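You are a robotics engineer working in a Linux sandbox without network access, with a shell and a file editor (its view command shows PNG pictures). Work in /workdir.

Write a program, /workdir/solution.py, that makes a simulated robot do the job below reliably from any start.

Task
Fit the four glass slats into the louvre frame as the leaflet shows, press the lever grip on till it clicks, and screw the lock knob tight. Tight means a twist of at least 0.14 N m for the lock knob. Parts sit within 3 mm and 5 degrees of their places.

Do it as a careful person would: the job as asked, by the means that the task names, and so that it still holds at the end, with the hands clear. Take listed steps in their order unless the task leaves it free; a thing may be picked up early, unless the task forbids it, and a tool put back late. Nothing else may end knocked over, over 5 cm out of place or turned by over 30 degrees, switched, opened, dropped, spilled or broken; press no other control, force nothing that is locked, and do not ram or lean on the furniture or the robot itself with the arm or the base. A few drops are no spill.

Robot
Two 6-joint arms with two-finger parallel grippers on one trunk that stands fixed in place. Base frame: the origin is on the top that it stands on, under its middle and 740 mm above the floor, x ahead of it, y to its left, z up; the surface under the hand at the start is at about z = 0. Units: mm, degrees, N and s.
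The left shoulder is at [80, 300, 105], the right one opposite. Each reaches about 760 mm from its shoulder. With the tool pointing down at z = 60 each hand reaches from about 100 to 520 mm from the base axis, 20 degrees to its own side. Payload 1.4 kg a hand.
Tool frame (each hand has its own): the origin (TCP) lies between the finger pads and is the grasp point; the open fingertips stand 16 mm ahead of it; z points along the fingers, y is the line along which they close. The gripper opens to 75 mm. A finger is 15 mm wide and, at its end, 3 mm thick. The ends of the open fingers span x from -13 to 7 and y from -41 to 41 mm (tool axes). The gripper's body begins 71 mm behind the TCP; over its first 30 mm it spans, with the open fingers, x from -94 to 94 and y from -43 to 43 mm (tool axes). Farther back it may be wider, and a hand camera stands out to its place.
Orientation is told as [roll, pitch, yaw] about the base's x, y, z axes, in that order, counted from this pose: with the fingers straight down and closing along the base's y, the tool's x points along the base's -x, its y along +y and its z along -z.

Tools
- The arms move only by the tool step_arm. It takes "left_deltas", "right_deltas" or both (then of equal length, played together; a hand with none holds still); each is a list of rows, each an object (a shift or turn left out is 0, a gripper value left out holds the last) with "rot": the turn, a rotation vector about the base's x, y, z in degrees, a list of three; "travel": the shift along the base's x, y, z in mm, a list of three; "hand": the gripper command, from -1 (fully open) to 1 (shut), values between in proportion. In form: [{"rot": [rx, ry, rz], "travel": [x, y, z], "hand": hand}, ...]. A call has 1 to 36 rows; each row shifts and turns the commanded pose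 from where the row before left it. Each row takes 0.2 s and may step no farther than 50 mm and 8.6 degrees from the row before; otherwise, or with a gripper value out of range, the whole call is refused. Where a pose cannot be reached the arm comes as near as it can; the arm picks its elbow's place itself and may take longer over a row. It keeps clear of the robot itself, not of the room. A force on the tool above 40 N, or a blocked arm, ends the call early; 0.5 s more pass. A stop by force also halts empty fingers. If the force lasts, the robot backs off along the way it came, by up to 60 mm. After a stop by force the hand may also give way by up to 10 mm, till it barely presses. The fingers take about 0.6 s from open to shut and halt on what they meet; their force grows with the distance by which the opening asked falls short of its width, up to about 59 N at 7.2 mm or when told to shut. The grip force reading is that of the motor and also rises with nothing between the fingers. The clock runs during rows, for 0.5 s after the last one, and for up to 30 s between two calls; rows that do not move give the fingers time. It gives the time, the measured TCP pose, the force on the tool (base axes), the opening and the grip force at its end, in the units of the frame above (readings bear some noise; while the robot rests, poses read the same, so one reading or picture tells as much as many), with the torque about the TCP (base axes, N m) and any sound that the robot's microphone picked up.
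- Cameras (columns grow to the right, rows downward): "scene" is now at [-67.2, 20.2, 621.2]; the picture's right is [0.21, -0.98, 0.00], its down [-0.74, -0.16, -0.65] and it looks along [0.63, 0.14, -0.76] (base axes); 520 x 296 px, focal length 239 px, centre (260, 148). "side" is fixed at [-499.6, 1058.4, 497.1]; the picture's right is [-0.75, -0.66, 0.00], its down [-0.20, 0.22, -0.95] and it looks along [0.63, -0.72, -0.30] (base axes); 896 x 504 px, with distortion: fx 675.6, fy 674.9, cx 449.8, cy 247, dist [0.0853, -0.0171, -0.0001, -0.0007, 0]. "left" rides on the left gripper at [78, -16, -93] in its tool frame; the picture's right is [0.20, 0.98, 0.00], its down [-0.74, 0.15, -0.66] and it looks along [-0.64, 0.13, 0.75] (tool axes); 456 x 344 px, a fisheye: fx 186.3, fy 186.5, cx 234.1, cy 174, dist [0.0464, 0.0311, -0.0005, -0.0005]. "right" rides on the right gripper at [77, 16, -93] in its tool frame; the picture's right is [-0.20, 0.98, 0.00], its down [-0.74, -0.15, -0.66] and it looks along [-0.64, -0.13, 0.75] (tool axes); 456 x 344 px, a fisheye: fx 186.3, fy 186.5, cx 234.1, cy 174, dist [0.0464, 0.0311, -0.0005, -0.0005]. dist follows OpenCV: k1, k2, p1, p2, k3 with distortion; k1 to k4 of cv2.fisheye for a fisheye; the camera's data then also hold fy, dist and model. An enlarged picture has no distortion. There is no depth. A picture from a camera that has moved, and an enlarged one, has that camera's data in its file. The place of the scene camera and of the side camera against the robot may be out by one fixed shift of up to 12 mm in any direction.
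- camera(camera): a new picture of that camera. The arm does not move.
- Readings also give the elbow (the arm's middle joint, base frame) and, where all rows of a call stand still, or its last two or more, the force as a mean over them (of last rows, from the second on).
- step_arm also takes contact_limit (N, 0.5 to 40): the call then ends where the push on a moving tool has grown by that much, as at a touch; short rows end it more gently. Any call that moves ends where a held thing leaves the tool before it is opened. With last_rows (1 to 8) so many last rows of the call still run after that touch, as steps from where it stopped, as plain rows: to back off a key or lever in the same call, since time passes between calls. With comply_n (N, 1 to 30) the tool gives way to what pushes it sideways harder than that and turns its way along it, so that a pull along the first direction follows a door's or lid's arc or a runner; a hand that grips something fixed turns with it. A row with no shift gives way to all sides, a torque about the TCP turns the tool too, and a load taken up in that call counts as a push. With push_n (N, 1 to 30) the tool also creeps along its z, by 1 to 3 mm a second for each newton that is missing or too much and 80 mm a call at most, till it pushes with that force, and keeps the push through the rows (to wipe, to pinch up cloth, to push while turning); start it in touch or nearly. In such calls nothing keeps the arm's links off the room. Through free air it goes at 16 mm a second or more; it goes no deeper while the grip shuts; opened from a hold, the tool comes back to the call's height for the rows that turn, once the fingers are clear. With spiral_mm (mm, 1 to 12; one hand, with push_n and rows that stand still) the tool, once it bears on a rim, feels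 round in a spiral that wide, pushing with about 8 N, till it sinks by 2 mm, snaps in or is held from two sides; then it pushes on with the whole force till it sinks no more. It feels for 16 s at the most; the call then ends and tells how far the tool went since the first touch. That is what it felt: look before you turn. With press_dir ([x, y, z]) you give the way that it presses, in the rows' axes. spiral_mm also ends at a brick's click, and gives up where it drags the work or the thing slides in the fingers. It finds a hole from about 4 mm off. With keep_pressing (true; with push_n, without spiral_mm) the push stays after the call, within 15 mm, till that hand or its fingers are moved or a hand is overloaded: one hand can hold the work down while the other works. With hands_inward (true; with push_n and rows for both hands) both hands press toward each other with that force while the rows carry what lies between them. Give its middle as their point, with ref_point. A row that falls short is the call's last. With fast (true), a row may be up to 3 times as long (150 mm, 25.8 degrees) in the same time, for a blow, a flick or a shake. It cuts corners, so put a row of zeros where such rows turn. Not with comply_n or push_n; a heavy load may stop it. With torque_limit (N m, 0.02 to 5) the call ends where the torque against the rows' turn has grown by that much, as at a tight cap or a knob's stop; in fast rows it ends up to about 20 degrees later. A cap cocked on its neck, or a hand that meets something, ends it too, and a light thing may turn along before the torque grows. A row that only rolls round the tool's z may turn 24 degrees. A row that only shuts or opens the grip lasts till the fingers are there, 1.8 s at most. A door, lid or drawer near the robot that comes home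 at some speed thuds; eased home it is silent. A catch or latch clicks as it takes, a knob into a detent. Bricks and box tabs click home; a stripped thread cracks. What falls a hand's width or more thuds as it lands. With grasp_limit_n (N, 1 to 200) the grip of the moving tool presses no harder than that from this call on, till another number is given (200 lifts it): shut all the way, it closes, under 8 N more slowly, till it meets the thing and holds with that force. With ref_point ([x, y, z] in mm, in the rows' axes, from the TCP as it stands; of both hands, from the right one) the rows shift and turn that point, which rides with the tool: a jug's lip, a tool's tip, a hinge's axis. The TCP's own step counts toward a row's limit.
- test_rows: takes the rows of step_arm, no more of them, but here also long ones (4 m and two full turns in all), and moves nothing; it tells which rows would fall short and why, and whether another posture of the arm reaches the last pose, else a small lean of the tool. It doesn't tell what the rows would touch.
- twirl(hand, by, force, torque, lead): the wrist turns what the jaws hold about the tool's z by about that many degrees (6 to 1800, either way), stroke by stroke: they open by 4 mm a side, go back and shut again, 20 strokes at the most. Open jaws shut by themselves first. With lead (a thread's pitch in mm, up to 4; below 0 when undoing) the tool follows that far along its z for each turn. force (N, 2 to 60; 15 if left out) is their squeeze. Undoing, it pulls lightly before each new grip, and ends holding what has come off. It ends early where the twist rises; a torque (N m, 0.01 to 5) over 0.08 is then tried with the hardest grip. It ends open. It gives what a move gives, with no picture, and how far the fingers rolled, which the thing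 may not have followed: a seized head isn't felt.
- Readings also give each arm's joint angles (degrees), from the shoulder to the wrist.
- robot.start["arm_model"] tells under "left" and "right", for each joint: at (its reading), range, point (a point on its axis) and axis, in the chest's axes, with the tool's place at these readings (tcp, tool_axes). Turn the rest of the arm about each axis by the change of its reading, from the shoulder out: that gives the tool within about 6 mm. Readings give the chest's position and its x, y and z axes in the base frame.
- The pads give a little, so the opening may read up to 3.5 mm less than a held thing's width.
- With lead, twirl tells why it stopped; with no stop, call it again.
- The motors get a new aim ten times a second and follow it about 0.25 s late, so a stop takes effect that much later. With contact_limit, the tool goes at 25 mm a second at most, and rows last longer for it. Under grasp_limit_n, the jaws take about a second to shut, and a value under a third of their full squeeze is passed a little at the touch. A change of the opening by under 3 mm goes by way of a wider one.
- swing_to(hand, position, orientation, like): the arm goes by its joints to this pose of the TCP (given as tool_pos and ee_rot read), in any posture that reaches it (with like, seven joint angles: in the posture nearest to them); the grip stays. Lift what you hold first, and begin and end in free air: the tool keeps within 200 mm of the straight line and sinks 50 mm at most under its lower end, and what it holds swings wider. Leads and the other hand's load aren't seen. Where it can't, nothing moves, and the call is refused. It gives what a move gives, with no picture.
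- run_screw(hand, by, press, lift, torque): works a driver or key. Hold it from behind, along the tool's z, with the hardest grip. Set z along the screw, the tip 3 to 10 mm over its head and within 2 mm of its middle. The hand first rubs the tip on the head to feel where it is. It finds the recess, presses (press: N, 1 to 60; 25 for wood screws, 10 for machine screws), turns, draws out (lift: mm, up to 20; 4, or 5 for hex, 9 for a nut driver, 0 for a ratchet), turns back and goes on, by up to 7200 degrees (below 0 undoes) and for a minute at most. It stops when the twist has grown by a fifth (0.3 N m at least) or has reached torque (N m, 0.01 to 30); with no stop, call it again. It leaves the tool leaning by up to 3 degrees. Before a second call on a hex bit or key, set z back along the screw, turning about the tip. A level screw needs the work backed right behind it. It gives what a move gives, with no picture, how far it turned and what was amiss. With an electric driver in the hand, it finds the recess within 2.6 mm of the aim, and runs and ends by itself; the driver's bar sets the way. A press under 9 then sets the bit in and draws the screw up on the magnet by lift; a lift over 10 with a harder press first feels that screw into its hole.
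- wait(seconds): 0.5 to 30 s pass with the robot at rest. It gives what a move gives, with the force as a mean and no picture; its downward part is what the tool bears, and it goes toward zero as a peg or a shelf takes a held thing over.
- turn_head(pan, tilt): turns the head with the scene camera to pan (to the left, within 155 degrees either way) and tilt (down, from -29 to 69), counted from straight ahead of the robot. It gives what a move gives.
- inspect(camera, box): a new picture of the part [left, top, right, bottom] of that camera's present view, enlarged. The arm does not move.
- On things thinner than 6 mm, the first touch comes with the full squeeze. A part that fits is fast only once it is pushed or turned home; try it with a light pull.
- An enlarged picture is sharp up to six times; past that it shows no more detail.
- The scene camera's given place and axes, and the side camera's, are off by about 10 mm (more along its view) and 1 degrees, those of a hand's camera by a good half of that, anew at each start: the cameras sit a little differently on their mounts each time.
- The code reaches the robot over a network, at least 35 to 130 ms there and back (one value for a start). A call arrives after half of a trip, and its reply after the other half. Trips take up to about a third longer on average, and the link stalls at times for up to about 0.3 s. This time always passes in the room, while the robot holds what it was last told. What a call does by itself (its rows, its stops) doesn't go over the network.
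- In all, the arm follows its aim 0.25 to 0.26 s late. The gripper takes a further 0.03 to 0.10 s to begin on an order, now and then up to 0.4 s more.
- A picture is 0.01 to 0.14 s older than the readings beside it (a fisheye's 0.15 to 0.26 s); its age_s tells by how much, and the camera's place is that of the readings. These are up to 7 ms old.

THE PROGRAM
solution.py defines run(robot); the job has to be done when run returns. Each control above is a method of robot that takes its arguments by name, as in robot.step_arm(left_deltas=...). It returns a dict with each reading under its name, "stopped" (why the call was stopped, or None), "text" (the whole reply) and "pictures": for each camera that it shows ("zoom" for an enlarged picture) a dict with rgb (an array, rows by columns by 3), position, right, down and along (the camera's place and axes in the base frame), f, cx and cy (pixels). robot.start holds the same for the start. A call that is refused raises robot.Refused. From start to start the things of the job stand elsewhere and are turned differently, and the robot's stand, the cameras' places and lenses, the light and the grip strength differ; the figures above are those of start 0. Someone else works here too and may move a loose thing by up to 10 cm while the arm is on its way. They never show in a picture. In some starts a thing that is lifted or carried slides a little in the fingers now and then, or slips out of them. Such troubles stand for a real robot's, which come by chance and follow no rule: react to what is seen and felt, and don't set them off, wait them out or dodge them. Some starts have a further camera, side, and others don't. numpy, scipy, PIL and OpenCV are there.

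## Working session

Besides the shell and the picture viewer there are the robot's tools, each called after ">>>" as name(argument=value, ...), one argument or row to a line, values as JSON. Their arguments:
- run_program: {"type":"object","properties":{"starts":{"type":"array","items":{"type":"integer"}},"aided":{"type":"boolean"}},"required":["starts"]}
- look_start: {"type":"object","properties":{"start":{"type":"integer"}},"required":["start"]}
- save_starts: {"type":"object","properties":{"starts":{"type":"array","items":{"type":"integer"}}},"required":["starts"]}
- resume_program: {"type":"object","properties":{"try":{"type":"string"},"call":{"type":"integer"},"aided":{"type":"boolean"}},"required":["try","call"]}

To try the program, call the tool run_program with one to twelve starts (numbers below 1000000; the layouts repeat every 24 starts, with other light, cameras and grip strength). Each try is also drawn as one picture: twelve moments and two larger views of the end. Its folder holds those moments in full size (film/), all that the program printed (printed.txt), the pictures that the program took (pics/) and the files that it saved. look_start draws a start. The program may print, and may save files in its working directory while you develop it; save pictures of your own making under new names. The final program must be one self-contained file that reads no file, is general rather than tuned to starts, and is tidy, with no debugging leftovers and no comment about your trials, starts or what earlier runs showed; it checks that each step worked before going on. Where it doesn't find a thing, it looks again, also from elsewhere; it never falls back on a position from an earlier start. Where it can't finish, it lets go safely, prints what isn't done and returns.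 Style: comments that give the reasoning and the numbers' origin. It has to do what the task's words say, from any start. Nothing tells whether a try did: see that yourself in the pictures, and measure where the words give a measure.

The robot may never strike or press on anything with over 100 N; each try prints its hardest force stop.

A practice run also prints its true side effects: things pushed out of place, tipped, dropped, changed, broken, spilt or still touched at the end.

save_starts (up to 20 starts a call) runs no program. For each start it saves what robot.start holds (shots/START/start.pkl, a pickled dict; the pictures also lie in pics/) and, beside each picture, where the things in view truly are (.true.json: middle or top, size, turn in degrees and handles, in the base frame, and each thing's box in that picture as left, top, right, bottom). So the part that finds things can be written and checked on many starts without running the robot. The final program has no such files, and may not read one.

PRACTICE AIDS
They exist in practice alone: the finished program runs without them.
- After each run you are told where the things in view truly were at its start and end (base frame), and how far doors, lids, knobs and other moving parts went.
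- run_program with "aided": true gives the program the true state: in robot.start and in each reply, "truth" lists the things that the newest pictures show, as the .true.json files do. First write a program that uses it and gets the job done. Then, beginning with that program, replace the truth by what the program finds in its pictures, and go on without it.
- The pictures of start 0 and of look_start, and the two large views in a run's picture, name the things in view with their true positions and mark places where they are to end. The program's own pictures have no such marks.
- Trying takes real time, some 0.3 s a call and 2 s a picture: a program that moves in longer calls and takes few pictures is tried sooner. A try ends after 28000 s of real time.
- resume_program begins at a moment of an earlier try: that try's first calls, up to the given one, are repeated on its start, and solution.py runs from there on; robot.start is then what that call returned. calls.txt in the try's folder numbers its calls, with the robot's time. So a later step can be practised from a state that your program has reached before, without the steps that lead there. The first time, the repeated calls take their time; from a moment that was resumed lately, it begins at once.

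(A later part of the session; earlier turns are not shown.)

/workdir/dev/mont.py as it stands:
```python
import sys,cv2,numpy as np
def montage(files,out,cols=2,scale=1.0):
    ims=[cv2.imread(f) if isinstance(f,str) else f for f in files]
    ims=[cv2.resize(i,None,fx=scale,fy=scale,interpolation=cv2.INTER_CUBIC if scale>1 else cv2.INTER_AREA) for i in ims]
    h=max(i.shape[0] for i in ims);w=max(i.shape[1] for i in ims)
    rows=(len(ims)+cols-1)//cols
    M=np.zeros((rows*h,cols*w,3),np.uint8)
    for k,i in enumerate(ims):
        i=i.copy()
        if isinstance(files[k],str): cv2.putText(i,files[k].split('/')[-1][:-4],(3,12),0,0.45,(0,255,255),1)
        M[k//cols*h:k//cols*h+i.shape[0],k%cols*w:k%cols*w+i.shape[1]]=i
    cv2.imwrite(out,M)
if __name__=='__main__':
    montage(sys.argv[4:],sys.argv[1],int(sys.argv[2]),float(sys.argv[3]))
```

>>> run_program(
  starts=[264,265,266,267,268,269,270,271,273,274,275,287],
)

```text
start 264: the program ran to its end; ended at 1014 s after 421 calls; force stops 0; side effects: none; picture: runs/062_start264/film.png
truly, at the start (base frame, mm): glass slat middle [365.0, -60.0, 62.0], turned -90.0 degrees; glass slat middle [365.0, -103.0, 62.0], turned -90.0 degrees; glass slat middle [365.0, -146.0, 62.0], turned -90.0 degrees; glass slat middle [365.0, -189.0, 62.0], turned -90.0 degrees; lever grip middle [250.0, 520.0, 10.0], turned 179.0 degrees; lock knob middle [318.0, 512.0, 13.0], turned -46.0 degrees; louvre frame middle [365.0, 190.0, 68.0], turned -90.0 degrees; louvre work board middle [385.0, 140.0, 17.0], turned -90.0 degrees; louvre leaflet middle [679.0, 128.0, 133.0], turned -92.0 degrees
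truly, at the end (base frame, mm): glass slat middle [365.0, 323.0, 72.0], turned -90.0 degrees; glass slat middle [363.0, 234.0, 72.0], turned -90.0 degrees; glass slat middle [366.0, 145.0, 72.0], turned -90.0 degrees; glass slat middle [367.0, 56.0, 72.0], turned -90.0 degrees; lever grip middle [264.0, 190.0, 120.0], turned 57.0 degrees; lock knob middle [252.0, 101.0, 94.0], turned 174.0 degrees; louvre frame middle [365.0, 190.0, 68.0], turned -90.0 degrees
The louvre is assembled.

start 265: the program ran to its end; ended at 928 s after 366 calls; force stops 0; side effects: none; picture: runs/062_start265/film.png
truly, at the start (base frame, mm): glass slat middle [365.0, -60.0, 62.0], turned -90.0 degrees; glass slat middle [365.0, -103.0, 62.0], turned -90.0 degrees; glass slat middle [365.0, -146.0, 62.0], turned -90.0 degrees; glass slat middle [365.0, -189.0, 62.0], turned -90.0 degrees; lever grip middle [381.0, 444.0, 32.0], turned -115.0 degrees; lock knob middle [437.0, 516.0, 13.0], turned -179.0 degrees; press barrel middle [275.0, 550.0, -200.0], turned 0.0 degrees; press lid middle [165.0, 560.0, -229.0], turned 0.0 degrees; louvre frame middle [365.0, 190.0, 68.0], turned -90.0 degrees; press stand middle [425.0, 510.0, -215.0], turned 0.0 degrees; tambi press work board middle [425.0, 520.0, -235.0], turned 0.0 degrees; louvre work board middle [385.0, 140.0, 17.0], turned -90.0 degrees
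truly, at the end (base frame, mm): glass slat middle [364.0, 323.0, 72.0], turned -90.0 degrees; glass slat middle [364.0, 234.0, 72.0], turned -90.0 degrees; glass slat middle [365.0, 145.0, 72.0], turned -90.0 degrees; glass slat middle [365.0, 56.0, 72.0], turned -90.0 degrees; lever grip middle [264.0, 190.0, 120.0], turned -135.0 degrees; lock knob middle [252.0, 101.0, 94.0], turned -37.0 degrees; press barrel middle [275.0, 550.0, -200.0], turned 0.0 degrees; louvre frame middle [365.0, 190.0, 68.0], turned -90.0 degrees; press lid middle [165.0, 560.0, -229.0], turned 0.0 degrees
The louvre is assembled.

start 266: the program ran to its end; ended at 876 s after 360 calls; force stops 0; side effects: none; picture: runs/062_start266/film.png
truly, at the start (base frame, mm): glass slat middle [365.0, -60.0, 62.0], turned -90.0 degrees; glass slat middle [365.0, -103.0, 62.0], turned -90.0 degrees; glass slat middle [365.0, -146.0, 62.0], turned -90.0 degrees; glass slat middle [365.0, -189.0, 62.0], turned -90.0 degrees; lever grip middle [311.0, 522.0, 20.0], turned 42.0 degrees; lock knob middle [286.0, 472.0, 21.0], turned 57.0 degrees; louvre frame middle [365.0, 190.0, 68.0], turned -90.0 degrees; tambi press work board middle [425.0, 520.0, -235.0], turned 0.0 degrees; louvre work board middle [385.0, 140.0, 17.0], turned -90.0 degrees
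truly, at the end (base frame, mm): glass slat middle [366.0, 323.0, 72.0], turned -90.0 degrees; glass slat middle [364.0, 235.0, 72.0], turned -90.0 degrees; glass slat middle [364.0, 146.0, 72.0], turned -90.0 degrees; glass slat middle [365.0, 57.0, 72.0], turned -90.0 degrees; lever grip middle [264.0, 190.0, 120.0], turned -38.0 degrees; lock knob middle [252.0, 101.0, 94.0], turned -43.0 degrees; louvre frame middle [365.0, 190.0, 68.0], turned -90.0 degrees
The louvre is assembled.

start 267: the program ran to its end; ended at 931 s after 380 calls; force stops 0; side effects: none; picture: runs/062_start267/film.png
truly, at the start (base frame, mm): glass slat middle [365.0, -60.0, 62.0], turned -90.0 degrees; glass slat middle [365.0, -103.0, 62.0], turned -90.0 degrees; glass slat middle [365.0, -146.0, 62.0], turned -90.0 degrees; glass slat middle [365.0, -189.0, 62.0], turned -90.0 degrees; lever grip middle [252.0, 455.0, 32.0], turned -158.0 degrees; lock knob middle [346.0, 519.0, 9.0], turned -40.0 degrees; press lid middle [165.0, 560.0, -229.0], turned 0.0 degrees; louvre frame middle [365.0, 190.0, 68.0], turned -90.0 degrees; tambi press work board middle [425.0, 520.0, -235.0], turned 0.0 degrees; louvre work board middle [385.0, 140.0, 17.0], turned -90.0 degrees
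truly, at the end (base frame, mm): glass slat middle [367.0, 324.0, 72.0], turned -90.0 degrees; glass slat middle [364.0, 235.0, 72.0], turned -90.0 degrees; glass slat middle [364.0, 146.0, 72.0], turned -90.0 degrees; glass slat middle [366.0, 57.0, 72.0], turned -90.0 degrees; lever grip middle [264.0, 191.0, 120.0], turned 132.0 degrees; lock knob middle [252.0, 102.0, 94.0], turned 169.0 degrees; louvre frame middle [365.0, 191.0, 68.0], turned -90.0 degrees; press lid middle [165.0, 560.0, -229.0], turned 0.0 degrees
The louvre is assembled.

start 268: the program ran to its end; ended at 982 s after 411 calls; force stops 0; side effects: none; picture: runs/062_start268/film.png
truly, at the start (base frame, mm): glass slat middle [315.0, 40.0, 62.0], turned -90.0 degrees; glass slat middle [315.0, -3.0, 62.0], turned -90.0 degrees; glass slat middle [315.0, -46.0, 62.0], turned -90.0 degrees; glass slat middle [315.0, -89.0, 62.0], turned -90.0 degrees; lever grip middle [195.0, 564.0, 32.0], turned 35.0 degrees; lock knob middle [338.0, 521.0, 21.0], turned -21.0 degrees; louvre frame middle [315.0, 290.0, 68.0], turned -90.0 degrees; louvre work board middle [335.0, 240.0, 17.0], turned -90.0 degrees; louvre leaflet middle [625.0, 259.0, 133.0], turned -89.0 degrees; canoe work board middle [375.0, 240.0, -189.0], turned 0.0 degrees; stove work board middle [375.0, -140.0, -239.0], turned 0.0 degrees
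truly, at the end (base frame, mm): glass slat middle [314.0, 423.0, 72.0], turned -90.0 degrees; glass slat middle [313.0, 335.0, 72.0], turned -90.0 degrees; glass slat middle [314.0, 246.0, 72.0], turned -90.0 degrees; glass slat middle [314.0, 156.0, 72.0], turned -90.0 degrees; lever grip middle [214.0, 290.0, 120.0], turned 2.0 degrees; lock knob middle [202.0, 201.0, 94.0], turned -139.0 degrees; louvre frame middle [315.0, 290.0, 68.0], turned -90.0 degrees; louvre work board middle [335.0, 240.0, 17.0], turned -90.0 degrees
Trouble: the left arm stopped in row 20 (left hand): the held thing left the tool; the commanded pose is now the measured one
Trouble: the left arm stopped in row 13 (left hand): the held thing left the tool; the commanded pose is now the measured one
The louvre is assembled.

start 269: the program ran to its end; ended at 878 s after 351 calls; force stops 0; side effects: none; picture: runs/062_start269/film.png
truly, at the start (base frame, mm): glass slat middle [365.0, -160.0, 62.0], turned -90.0 degrees; glass slat middle [365.0, -203.0, 62.0], turned -90.0 degrees; glass slat middle [365.0, -246.0, 62.0], turned -90.0 degrees; glass slat middle [365.0, -291.0, 62.0], turned -90.0 degrees; lever grip middle [338.0, 415.0, 20.0], turned 159.0 degrees; lock knob middle [277.0, 427.0, 9.0], turned 122.0 degrees; louvre work board middle [385.0, 40.0, 17.0], turned -90.0 degrees; stove tank middle [425.0, -360.0, -199.0], turned 0.0 degrees; stove work board middle [425.0, -340.0, -239.0], turned 0.0 degrees; louvre frame middle [365.0, 90.0, 68.0], turned -90.0 degrees; tambi press work board middle [425.0, 420.0, -235.0], turned 0.0 degrees; louvre leaflet middle [675.0, 64.0, 133.0], turned -91.0 degrees
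truly, at the end (base frame, mm): glass slat middle [365.0, 224.0, 72.0], turned -90.0 degrees; glass slat middle [367.0, 135.0, 72.0], turned -90.0 degrees; glass slat middle [365.0, 45.0, 72.0], turned -90.0 degrees; glass slat middle [366.0, -43.0, 72.0], turned -90.0 degrees; lever grip middle [264.0, 90.0, 120.0], turned 89.0 degrees; lock knob middle [252.0, 1.0, 94.0], turned -19.0 degrees
The louvre is assembled.

start 270: the program ran to its end; ended at 846 s after 330 calls; force stops 0; side effects: none; picture: runs/062_start270/film.png
truly, at the start (base frame, mm): glass slat middle [315.0, -110.0, 62.0], turned -90.0 degrees; glass slat middle [315.0, -153.0, 62.0], turned -90.0 degrees; glass slat middle [315.0, -196.0, 62.0], turned -90.0 degrees; glass slat middle [315.0, -239.0, 62.0], turned -90.0 degrees; lever grip middle [225.0, 477.0, 20.0], turned -4.0 degrees; lock knob middle [363.0, 493.0, 9.0], turned -56.0 degrees; louvre frame middle [315.0, 140.0, 68.0], turned -90.0 degrees; louvre leaflet middle [635.0, 117.0, 133.0], turned -90.0 degrees; louvre work board middle [335.0, 90.0, 17.0], turned -90.0 degrees
truly, at the end (base frame, mm): glass slat middle [314.0, 274.0, 72.0], turned -90.0 degrees; glass slat middle [313.0, 185.0, 72.0], turned -90.0 degrees; glass slat middle [313.0, 95.0, 72.0], turned -90.0 degrees; glass slat middle [315.0, 7.0, 72.0], turned -90.0 degrees; lever grip middle [214.0, 140.0, 120.0], turned -104.0 degrees; lock knob middle [202.0, 51.0, 94.0], turned -157.0 degrees; louvre frame middle [315.0, 140.0, 68.0], turned -90.0 degrees
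The louvre is assembled.

start 271: the program ran to its end; ended at 943 s after 369 calls; force stops 0; side effects: none; picture: runs/062_start271/film.png
truly, at the start (base frame, mm): glass slat middle [315.0, -60.0, 62.0], turned -90.0 degrees; glass slat middle [315.0, -103.0, 62.0], turned -90.0 degrees; glass slat middle [315.0, -146.0, 62.0], turned -90.0 degrees; glass slat middle [315.0, -189.0, 62.0], turned -90.0 degrees; lever grip middle [398.0, 520.0, 10.0], turned -178.0 degrees; lock knob middle [424.0, 443.0, 21.0], turned -136.0 degrees; louvre frame middle [315.0, 190.0, 68.0], turned -90.0 degrees; louvre work board middle [335.0, 140.0, 17.0], turned -90.0 degrees; louvre leaflet middle [632.0, 114.0, 133.0], turned -90.0 degrees
truly, at the end (base frame, mm): glass slat middle [314.0, 323.0, 72.0], turned -90.0 degrees; glass slat middle [316.0, 234.0, 72.0], turned -90.0 degrees; glass slat middle [314.0, 146.0, 72.0], turned -90.0 degrees; glass slat middle [316.0, 57.0, 72.0], turned -90.0 degrees; lever grip middle [214.0, 190.0, 120.0], turned 45.0 degrees; lock knob middle [202.0, 101.0, 94.0], turned 64.0 degrees; louvre frame middle [315.0, 190.0, 68.0], turned -90.0 degrees
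The louvre is assembled.

start 273: the program ran to its end; ended at 1094 s after 447 calls; force stops 0; side effects: none; picture: runs/062_start273/film.png
truly, at the start (base frame, mm): glass slat middle [315.0, -10.0, 62.0], turned -90.0 degrees; glass slat middle [315.0, -53.0, 62.0], turned -90.0 degrees; glass slat middle [315.0, -96.0, 62.0], turned -90.0 degrees; glass slat middle [315.0, -139.0, 62.0], turned -90.0 degrees; lever grip middle [401.0, 575.0, 20.0], turned -35.0 degrees; lock knob middle [245.0, 525.0, 21.0], turned -103.0 degrees; louvre frame middle [315.0, 240.0, 68.0], turned -90.0 degrees; louvre work board middle [335.0, 190.0, 17.0], turned -90.0 degrees; louvre leaflet middle [626.0, 157.0, 133.0], turned -90.0 degrees
truly, at the end (base frame, mm): glass slat middle [316.0, 284.0, 72.0], turned -90.0 degrees; glass slat middle [314.0, 374.0, 72.0], turned -90.0 degrees; glass slat middle [316.0, 195.0, 72.0], turned -90.0 degrees; glass slat middle [315.0, 106.0, 72.0], turned -90.0 degrees; lever grip middle [214.0, 240.0, 120.0], turned -69.0 degrees; lock knob middle [202.0, 151.0, 94.0], turned 148.0 degrees; louvre frame middle [315.0, 240.0, 68.0], turned -90.0 degrees; louvre work board middle [335.0, 190.0, 17.0], turned -90.0 degrees
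Trouble: the left arm stopped in row 9 (left hand): the held thing left the tool; the commanded pose is now the measured one
Trouble: the left arm stopped in row 12 (left hand): the held thing left the tool; the commanded pose is now the measured one
The louvre is assembled.

start 274: the program ran to its end; ended at 791 s after 317 calls; force stops 0; side effects: none; picture: runs/062_start274/film.png
truly, at the start (base frame, mm): glass slat middle [365.0, 40.0, 62.0], turned -90.0 degrees; glass slat middle [365.0, -3.0, 62.0], turned -90.0 degrees; glass slat middle [365.0, -46.0, 62.0], turned -90.0 degrees; glass slat middle [365.0, -89.0, 62.0], turned -90.0 degrees; lever grip middle [276.0, 622.0, 20.0], turned -42.0 degrees; lock knob middle [363.0, 635.0, 9.0], turned 121.0 degrees; louvre frame middle [365.0, 290.0, 68.0], turned -90.0 degrees; louvre work board middle [385.0, 240.0, 17.0], turned -90.0 degrees; louvre leaflet middle [677.0, 210.0, 133.0], turned -92.0 degrees
truly, at the end (base frame, mm): glass slat middle [366.0, 424.0, 72.0], turned -90.0 degrees; glass slat middle [364.0, 335.0, 72.0], turned -90.0 degrees; glass slat middle [364.0, 246.0, 72.0], turned -90.0 degrees; glass slat middle [364.0, 157.0, 72.0], turned -90.0 degrees; lever grip middle [264.0, 290.0, 120.0], turned -92.0 degrees; lock knob middle [252.0, 201.0, 94.0], turned 120.0 degrees; louvre frame middle [365.0, 290.0, 68.0], turned -90.0 degrees; louvre work board middle [385.0, 240.0, 17.0], turned -90.0 degrees
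The louvre is assembled.

start 275: the program ran to its end; ended at 377 s after 138 calls; force stops 0; side effects: none; picture: runs/062_start275/film.png
truly, at the start (base frame, mm): glass slat middle [315.0, -160.0, 62.0], turned -90.0 degrees; glass slat middle [315.0, -203.0, 62.0], turned -90.0 degrees; glass slat middle [314.0, -246.0, 62.0], turned -90.0 degrees; glass slat middle [315.0, -291.0, 62.0], turned -90.0 degrees; lever grip middle [405.0, 418.0, 20.0], turned -179.0 degrees; lock knob middle [195.0, 355.0, 21.0], turned -49.0 degrees; louvre frame middle [315.0, 90.0, 68.0], turned -90.0 degrees; louvre work board middle [335.0, 40.0, 17.0], turned -90.0 degrees; louvre leaflet middle [615.0, 40.0, 133.0], turned -90.0 degrees; press stand middle [375.0, 410.0, -215.0], turned 0.0 degrees; tambi press work board middle [375.0, 420.0, -235.0], turned 0.0 degrees; press barrel middle [225.0, 450.0, -200.0], turned 0.0 degrees
truly, at the end (base frame, mm): glass slat middle [314.0, 223.0, 72.0], turned -90.0 degrees; glass slat middle [314.0, 134.0, 72.0], turned -90.0 degrees; glass slat middle [314.0, 45.0, 72.0], turned -90.0 degrees; glass slat middle [303.0, -348.0, 10.0], turned 90.0 degrees; lever grip middle [405.0, 418.0, 20.0], turned -179.0 degrees; lock knob middle [195.0, 355.0, 21.0], turned -49.0 degrees; press barrel middle [225.0, 450.0, -200.0], turned 0.0 degrees
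Trouble: the right arm has no clear way
Trouble: the right arm has no clear way
Trouble: the right arm has no clear way
Trouble: the right arm has no clear way
Trouble: the right arm has no clear way
Trouble: the right arm has no clear way
Trouble: the right arm has no clear way
Trouble: the right arm has no clear way
Trouble: the right arm has no clear way
Trouble: the right arm has no clear way
Trouble: the right arm has no clear way
Trouble: the right arm has no clear way
Trouble: the right arm has no clear way
Trouble: the right arm has no clear way
Trouble: the right arm has no clear way
Trouble: the right arm has no clear way
Trouble: the right arm has no clear way
Trouble: the right arm has no clear way
Trouble: the right arm does not reach [-7975.  5472.    95.]
Trouble: the right arm does not reach [-7974.  5473.    94.]
Trouble: the right arm does not reach [-7973.  5474.    93.]
Not done: slat 4, the lever grip, the lock knob

start 287: the program ran to its end; ended at 926 s after 369 calls; force stops 0; side effects: none; picture: runs/062_start287/film.png
truly, at the start (base frame, mm): glass slat middle [365.0, -60.0, 62.0], turned -90.0 degrees; glass slat middle [365.0, -103.0, 62.0], turned -90.0 degrees; glass slat middle [365.0, -146.0, 62.0], turned -90.0 degrees; glass slat middle [365.0, -189.0, 62.0], turned -90.0 degrees; lever grip middle [380.0, 512.0, 20.0], turned -112.0 degrees; lock knob middle [363.0, 426.0, 21.0], turned -152.0 degrees; louvre frame middle [365.0, 190.0, 68.0], turned -90.0 degrees; louvre work board middle [385.0, 140.0, 17.0], turned -90.0 degrees; louvre leaflet middle [679.0, 160.0, 133.0], turned -89.0 degrees
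truly, at the end (base frame, mm): glass slat middle [365.0, 324.0, 72.0], turned -90.0 degrees; glass slat middle [364.0, 235.0, 72.0], turned -90.0 degrees; glass slat middle [367.0, 145.0, 72.0], turned -90.0 degrees; glass slat middle [365.0, 57.0, 72.0], turned -90.0 degrees; lever grip middle [264.0, 190.0, 120.0], turned -172.0 degrees; lock knob middle [252.0, 101.0, 94.0], turned 18.0 degrees; louvre frame middle [365.0, 190.0, 68.0], turned -90.0 degrees
Trouble: the hand does not get the lock knob to its post in this grasp
The louvre is assembled.
```

View /workdir/runs/062_start275/film.png

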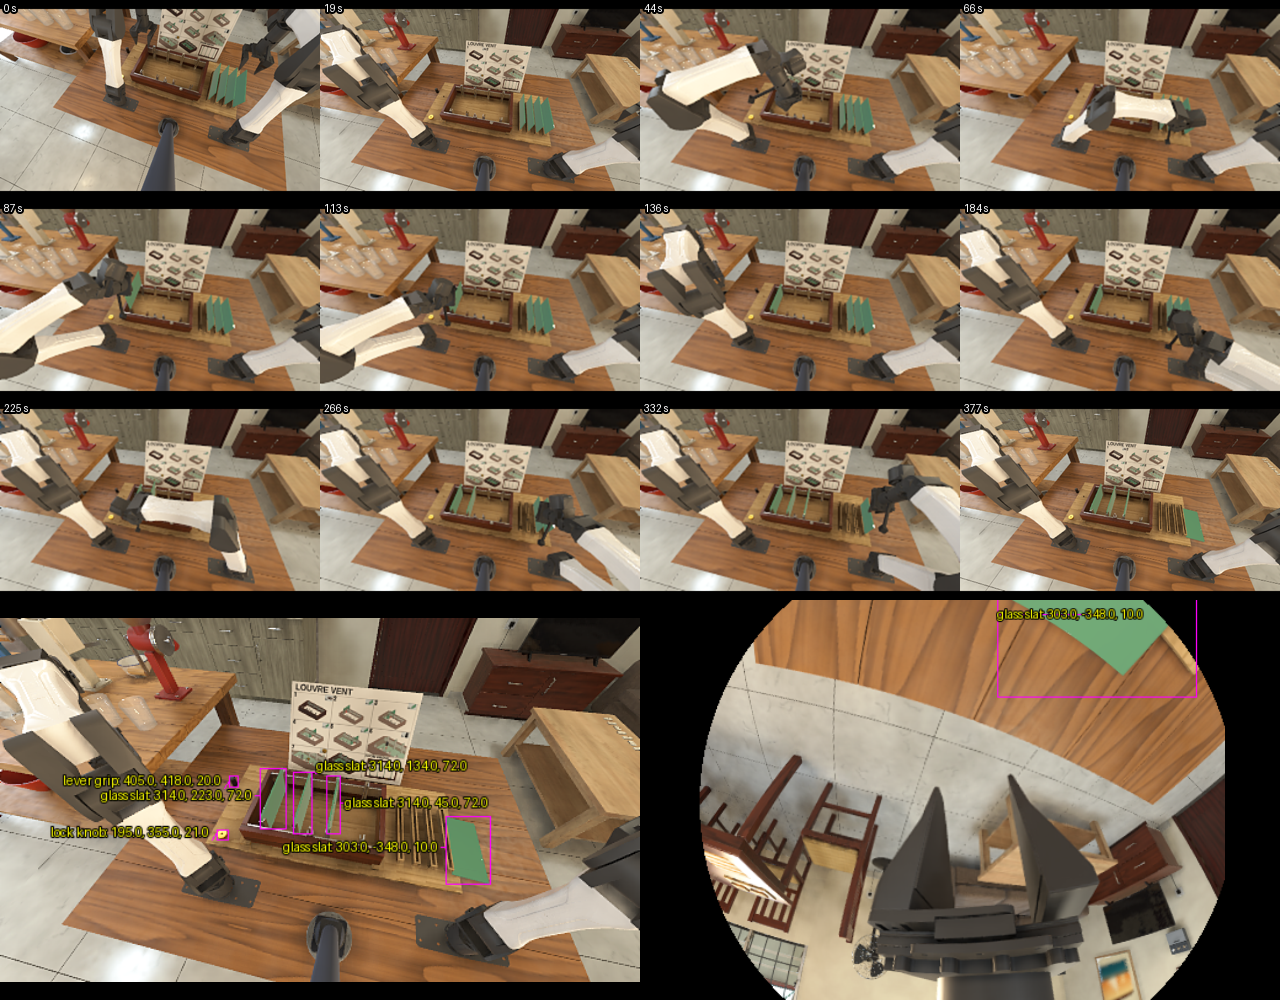

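```bash
cd /workdir; ls runs/062_start275 runs/062_start275/pics | head -120; tail -70 runs/062_start275/calls.txt | tr '\n' ';'; cat dev/upic.py dev/replay.py
```

```text
runs/062_start275:
calls.txt
film
film.png
pics
printed.txt
solution.py

runs/062_start275/pics:
000_left.json
000_left.png
000_right.json
000_right.png
000_scene.json
000_scene.png
000_side.json
000_side.png
008_scene.json
008_scene.png
010_zoom.json
010_zoom.png
012_zoom.json
012_zoom.png
017_left.json
017_left.png
020_left.json
020_left.png
022_left.json
022_left.png
028_left.json
028_left.png
037_left.json
037_left.png
043_left.json
043_left.png
050_left.json
050_left.png
065_left.json
065_left.png
070_zoom.json
070_zoom.png
072_zoom.json
072_zoom.png
076_right.json
076_right.png
078_right.json
078_right.png
081_right.json
081_right.png
086_right.json
086_right.png
093_right.json
093_right.png
098_right.json
098_right.png
103_right.json
103_right.png
116_right.json
116_right.png
122_right.json
122_right.png
128_right.json
128_right.png
132_right.json
132_right.png
137_right.json
137_right.png
150_right.json
150_right.png
156_right.json
156_right.png
162_right.json
162_right.png
69 191.1 s step_arm;70 191.2 s camera;71 199.4 s step_arm;72 201.8 s step_arm;73 205.3 s step_arm;74 205.4 s camera;75 209.3 s step_arm;76 212.3 s step_arm;77 215.4 s step_arm;78 215.5 s camera;79 218.7 s step_arm;80 221.9 s step_arm;81 225.1 s step_arm;82 228.3 s step_arm;83 231.4 s step_arm;84 233.8 s step_arm;85 236.2 s step_arm;86 238.7 s step_arm;87 239.9 s step_arm;88 243.1 s step_arm;89 243.2 s camera;90 244.8 s step_arm;91 252.6 s step_arm;92 254.0 s step_arm;93 257.3 s step_arm;94 257.4 s camera;95 260.7 s step_arm;96 266.3 s step_arm;97 267.6 s step_arm;98 270.8 s step_arm;99 270.9 s camera;100 278.2 s step_arm;101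 281.4 s step_arm;102 281.6 s camera;103 285.1 s step_arm;104 288.1 s step_arm;105 291.2 s step_arm;106 294.2 s step_arm;107 294.3 s camera;108 297.6 s step_arm;109 300.9 s step_arm;110 304.1 s step_arm;111 307.3 s step_arm;112 310.3 s step_arm;113 312.7 s step_arm;114 315.1 s step_arm;115 317.6 s step_arm;116 319.2 s step_arm;117 322.8 s step_arm;118 322.9 s camera;119 324.6 s step_arm;120 332.5 s step_arm;121 333.3 s step_arm;122 336.5 s step_arm;123 336.6 s camera;124 340.9 s step_arm;125 346.5 s step_arm;126 347.8 s step_arm;127 351.0 s step_arm;128 351.1 s camera;129 354.5 s step_arm;130 356.9 s step_arm;131 359.3 s step_arm;132 361.7 s step_arm;133 362.9 s step_arm;134 365.4 s step_arm;135 366.6 s step_arm;136 369.1 s step_arm;137 370.3 s step_arm;138 377.4 s step_arm;# upic.py RUN_start:n,n,n ... -> /tmp/a.png (picture numbers as in pics/)
import cv2,numpy as np,glob,sys
rows=[]
for a in sys.argv[1:]:
    d,cs=a.split(':'); ims=[]
    for c in cs.split(','):
        im=cv2.imread(glob.glob(f'/workdir/runs/{d}/pics/{int(c):03d}_*.png')[0]); im=cv2.resize(im,(int(im.shape[1]*220/im.shape[0]),220),interpolation=cv2.INTER_AREA); cv2.putText(im,c,(5,20),0,.6,(0,255,255),2); ims.append(im)
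    rows.append(np.hstack(ims))
W=max(r.shape[1] for r in rows)
cv2.imwrite('/tmp/a.png',np.vstack([np.pad(r,((0,0),(0,W-r.shape[1]),(0,0))) for r in rows]))
"""replay.py RUNDIR lo hi [cur]: replays the recorded replies; draws fits lo..hi into /tmp/ov"""
import sys,os,pickle,cv2,glob,shutil
os.environ['OPENBLAS_NUM_THREADS']='1'
d=glob.glob('/workdir/runs/'+sys.argv[1])[0];lo,hi=map(int,sys.argv[2:4])
src='/workdir/solution.py' if 'cur' in sys.argv else '/workdir/dev/versions/%s.py'%max(v[:3] for v in os.listdir('/workdir/dev/versions') if v[:3]<=os.path.basename(d)[:3])
G={};exec(compile(open(src).read(),src,'exec'),G)
rec=pickle.load(open(d+'/rec.pkl','rb'))
def dec(r): return {**r,'pictures':{c:{**p,'rgb':cv2.imdecode(p['rgb'],1)} for c,p in r['pictures'].items()}}
shutil.rmtree('/tmp/ov',ignore_errors=True);os.makedirs('/tmp/ov')
S=G['_S'];S.update(echo=True,draw=(lo,hi),dir='/tmp/ov')
fits={};f0=G['Fit'].__init__
def keep(self,*a,**k):
    f0(self,*a,**k)
    if lo<=S['fit']<=hi:
        sol=lambda L:[s.__dict__ for s in L]
        fits[S['fit']]={**self.__dict__,'views':[dict(v.__dict__) for v in self.views],'body':sol(self.body),'others':sol(self.others),'truth':dict(S['truth'])}
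G['Fit'].__init__=keep
G['print']=lambda *a:S['fit']>=lo and 'q' not in sys.argv and print(*a)
class R:
    class Refused(Exception): pass
    start=dec(rec[0][2]);i=0
    def __getattr__(s,name):
        def call(**k):
            s.i+=1
            if s.i>=len(rec) or rec[s.i][0]!=name or S['fit']>=hi:
                if S['fit']<hi: print('replay ends/diverges at',s.i,name)
                raise SystemExit
            return dec(rec[s.i][2])
        return call
try: G['run'](R())
except SystemExit: pass
pickle.dump(fits,open('/tmp/fits.pkl','wb'))
from mont import montage
F=sorted(glob.glob('/tmp/ov/*.png'))
if F: montage(F[:12],'/tmp/a.png',min(len(F),2 if len(F)<5 else 3),1 if len(F)<5 else .75)
```

```bash
cd /workdir && python3 - <<'E'
import cv2,numpy as np
a=[cv2.resize(cv2.imread(f'runs/062_start275/pics/{n}_right.png'),None,fx=1.3,fy=1.3) for n in (150,156,162,128)]
cv2.imwrite('/tmp/a.png',np.vstack([np.hstack(a[:2]),np.hstack(a[2:])]))
E
cat src/70_slats.py
```

```text
# ---------------------------------------------------------------- slats

SLAT_OPENING = 28  # leaves 11 mm to the slat and 13 mm to its neighbours in the rack
LOWER_CORNERS = np.array([[-1, 0, -1], [1, 0, -1]]) * SLAT_HALF
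ENTRY = CHANNEL_TOP - CHANNEL_FLOOR  # how far a slat goes down in its channels
BITES = (26, 18)  # the TCP goes this far under the slat's top edge; the deeper hold is the safer
HOVER = 45  # a hand this far over its grasp is clear of the thing


def over_edge(slat, tool):
    """How far the tool has to rise for its fingertips to clear the slat's top edge by 12 mm."""
    return slat[2, 3] + SLAT_HALF[2] + 16 + 12 - tool[2, 3]


def awkwardness(x, lean):
    """The best grasp leans by 25 degrees, and lies just so far off the middle that the camera sees the near end."""
    return abs(x + 16 + 0.5 * lean) + 0.7 * abs(lean - 25)


def plan_slat(bench, name, places):
    """The arm and the grasp (the tool in the slat's axes) that serve all these places of a slat.

    More lean brings the wrist nearer, and is used to keep the elbow bent: a stretched arm is less exact.
    """
    plans = []
    for arm in bench.arms:
        choices = np.array(list(itertools.product(range(-60, -19, 10), range(15, 66, 5), (0, 180), BITES)))
        grasps = np.array([turn(Z * yaw) @ tool_pose([x, 0, SLAT_HALF[2] - bite], lean)
                           for x, lean, yaw, bite in choices])
        q = np.array([arm.joints_for(place @ grasps) for place in places])
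        stretch = np.maximum(60 - (q[..., 2].min(0) - arm.chain.low[2]), 0)
        x, lean, _, bite = choices.T
        cramp = np.maximum(9 - arm.leeway(q[-1]), 0)  # a slat that has slid in the fingers needs more room
        overdrawn = np.maximum(-arm.leeway(q).min(0), 0)
        costs = awkwardness(x, lean) + 0.04 * stretch ** 2 + 0.5 * cramp ** 2 - 0.4 * bite + 1000 * overdrawn
        usable = overdrawn < OVERDRAFT
        plans += [(cost, arm, grasp) for cost, grasp in zip(costs[usable], grasps[usable])]
    for _, arm, grasp in sorted(plans, key=lambda plan: plan[0]):
        hull, poses = arm.hull(SLAT_OPENING), np.array(places) @ grasp
        if min(*clearance(hull, grasp, SLAT), *clearance(hull, poses, bench.obstacles(name))) > 3.5:
            log("plan", arm.side, grasp[0, 3], angle(grasp[:3, 2], -Z), arm.joints_for(np.array(places) @ grasp)[:, 2], arm.spare(np.array(places) @ grasp), 50 - grasp[2, 3])  # DBG
            return arm, grasp
    raise Trouble("no arm reaches both the slat and its channels")


def share_of_glass(view, T, others):
    """How much of what would be seen of a slat at T is green."""
    points = apply(T, np.mgrid[-0.9:0.9:13j, 0:1, -0.9:0.9:9j].reshape(3, -1).T * SLAT_HALF)
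    eye, pixels = view.at[:3, 3], view.pixels(points)
    free = view.shows(pixels) & (first_hit(others, eye, unit(points - eye))[1] > norm(points - eye, axis=1))
    columns, rows = pixels[free].round().astype(int).T
    return (tint(view.rgb[rows, columns])[:, 0] < 0.1).sum() / max(free.sum(), 5)


def see_slat(view, others, guess, pivot, tries):
    """The pose of a slat near the guess, or None.

    It is taken to shift and turn with the pose pivot. tries: pairs of a nudge of that to start from and a prior.
    """
    body, best, found = moved(SLAT, inv(pivot) @ guess), 0.55, None
    for step, prior in tries:
        fit = Fit([view], body, nudge(pivot, step), prior, others, 3)
        T = fit.T @ inv(pivot) @ guess
        log("slat", step_between(guess, T), fit.support, fit.count, share_of_glass(view, T, others), T[:3, 3], true_of("glass slat", T[:3, 3]))  # DBG
        if fit.support > best and fit.count > 30 and share_of_glass(view, T, others) > 0.6:
            best, found = fit.support + 0.04, T  # a later, wilder try has to be clearly better
        if best > 0.9:
            break
    return found


def see_standing_slat(bench, arm, place, name):
    """A slat in a groove or in channels. It has 2 mm of play along them, and may lean by 4 degrees."""
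    tries = [(np.r_[0, 0, up, lean, 0, 0], spread((2, 0.7, 1.5 + up / 2), (1.5, 0.3 + up / 10, 0.4)))
             for up, lean in ((0, 0), (0, 3), (0, -3), (10, 0), (30, 0))]
    view = bench.look(arm)
    return see_slat(view, bench.scenery(arm, name), place, raised(place, -SLAT_HALF[2]), tries)


def see_held_slat(bench, arm):
    """Look at the frame and at the slat in the fingers, and note how it is held."""
    if arm.width < 1:
        raise Trouble("the slat has left the fingers")
    view = bench.look(arm)
    # The pads keep it in their plane, but within that it may have slid down and swung.
    down = -arm.tool[2, :3] * [1, 0, 1]
    tries = [(np.zeros(6), spread((2, 0.4, 2), (0.7, 1.5, 0.6)))]
    tries += [(np.r_[down * slide, 0, swing, 0], spread((6, 0.5, 6), (1, 5, 1)))
              for slide, swing in ((0, 0), (8, 0), (-6, 0), (18, 0), (6, 12), (6, -12), (6, 28), (6, -28))]
    slat = see_slat(view, bench.scenery(arm), arm.tool @ arm.held, arm.tool, tries)
    if slat is None:
        raise Trouble("the slat is not seen in the fingers")
    arm.held = inv(arm.tool) @ slat


def pinch_slat(arm, slat):
    arm.shut()
    log("width", arm.width, arm.reply[arm.side + "_grip_force"])  # DBG
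    if not 1 < arm.width < 8:
        raise Trouble("the fingers have not shut on the slat")
    held = inv(arm.tool) @ slat
    held = turn(least_turn(held[:3, 1] * held[1, 1], Y)) @ held  # the pads bring it into their middle plane
    arm.hold(SLAT, shift(-Y * held[1, 3]) @ held, SLAT_WEIGHT)


def grasp_slat(bench, name, places):
    """Take hold of the slat that stands at the first of the places; gives the arm, or None if no slat is there."""
    arm, grasp = plan_slat(bench, name, places)
    while not arm.calibrated:
        bench.ready(arm)
        arm, grasp = plan_slat(bench, name, places)
    bench.ready(arm)
    arm.open(SLAT_OPENING)
    hover = over_edge(np.eye(4), grasp)
    arm.travel(raised(places[0] @ grasp, hover + 6), bench.obstacles())
    arm.settle(raised(places[0] @ grasp, hover), within=3)
    slat = see_standing_slat(bench, arm, places[0], name)
    if slat is None:
        return None
    slat = raised(shift(apply(slat, -Z * SLAT_HALF[2])), SLAT_HALF[2])  # the closing fingers set it upright
    arm.settle(raised(slat @ grasp, hover), within=3)
    arm.settle(slat @ grasp, within=1.5)
    pinch_slat(arm, slat)
    return arm


def ease_down(arm, force):
    """Bear down, and give way to all other sides, till the tool sinks no more."""
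    for _ in range(12):
        before = arm.tool[2, 3]
        arm.bear(force=-Z * force)
        if before - arm.tool[2, 3] < 1.5:
            return


def ease_out(arm, height):
    """Pull the slat up to that height, giving way to all other sides; tells whether it came."""
    for _ in range(10):
        if (arm.tool @ arm.held)[2, 3] > height:
            return True
        arm.bear(force=4 * Z)  # at 12 N a jammed slat would lift the frame's end
    return False


def set_in(bench, arm, place, depth):
    """Carry the slat over channels or a groove of that depth, line it up and lower it to their floor."""
    arm.travel(raised(place, depth + 20) @ inv(arm.held), bench.obstacles())
    # If it meets the rim although it looks lined up, the look errs: then it is tried a little aside.
    for aside in ((0, 0), (0, 0), (2.5, 0), (-2.5, 0), (0, 1.5), (0, -1.5), (0, 3), (0, -3)):
        target = shift([*aside, 0]) @ place
        for height in (12, 7, 7, 7, 7):
            above = raised(target, depth + height)
            arm.settle(above @ inv(arm.held), within=0.9 if height == 7 else 3)
            see_held_slat(bench, arm)
            off = apply(arm.tool @ arm.held, LOWER_CORNERS) - apply(above, LOWER_CORNERS)
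            log("off", *off)  # DBG
            if height == 7 and abs(off[:, :2]).max() < 1.2 and np.ptp(off[:, 2]) < 3:
                break
        for height in [*np.arange(depth - 10, 8, -19), 0]:
            if arm.creep(raised(target, height) @ inv(arm.held), dwell=3)[2] > 6:
                break
        ease_down(arm, 5)
        if (arm.tool @ arm.held)[2, 3] > place[2, 3] + 6:
            with contextlib.suppress(Trouble):  # deep in the frame, its rail may hide the slat
                see_held_slat(bench, arm)  # it may be down all the same, having slid in the fingers
        if apply(inv(place) @ arm.tool @ arm.held, LOWER_CORNERS)[:, 2].max() + SLAT_HALF[2] < depth / 2:
            return
        if not ease_out(arm, place[2, 3] + depth):
            return  # so it stands in both channels, and can be pressed home from a new grasp
    raise Trouble("the slat does not go in")


def release(arm, width, height):
    """Take the strain out of the arm, open and rise."""
    arm.hold()
    with contextlib.suppress(Trouble):
        arm.bear()
    arm.open(width)
    arm.rise(height)


def leave_slat(arm, place):
    release(arm, SLAT_OPENING, over_edge(place, arm.tool) + 6)


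def put_back_slat(bench, arm):
    set_in(bench, arm, bench.source, RACK_TOP - BOARD_TOP)
    leave_slat(arm, bench.source)
    bench.note_slat(bench.source[1, 3])


def take_slat(bench, slot):
    """Lift the nearest slat out of the rack, with the arm that can take it to that slot."""
    while bench.racked:
        groove, seat = max(bench.racked), SEATS[slot]
        bench.source = GROOVES[groove]
        places = [bench.source, raised(bench.source, 46), raised(seat, ENTRY + 20), seat]
        arm = grasp_slat(bench, groove, places) or grasp_slat(bench, groove, places)
        del bench.racked[groove]
        if arm is not None:
            arm.creep(raised(arm.goal, 40), pace=4, dwell=0)
            return see_held_slat(bench, arm)
    raise Trouble("no slat is in the rack, or lies where it can be picked up")


def fit_slat(bench, slot):
    seat = SEATS[slot]
    if not bench.holding and len(bench.racked) + len(bench.fitted) < len(SLOTS):
        take_fallen(bench, slot)  # if there's no getting at it, the others go first, which makes room
    if slot not in bench.fitted:
        if not bench.holding:
            take_slat(bench, slot)
        set_in(bench, bench.busy, seat, ENTRY)
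        bench.note_slat(slot)
        leave_slat(bench.busy, seat)
    for force in (8, 12, 16):
        slat = see_standing_slat(bench, bench.busy, seat, slot) if bench.busy else None
        if slat is not None and slat[2, 3] - seat[2, 3] < 3:
            return
        arm = grasp_slat(bench, slot, [seat if slat is None else slat, seat])
        if arm is None:
            del bench.fitted[slot]
            raise Trouble("the slat is not seen in its channels")
        ease_down(arm, force)
        leave_slat(arm, arm.tool @ arm.held)
    raise Trouble("the slat sticks in its channels")
```

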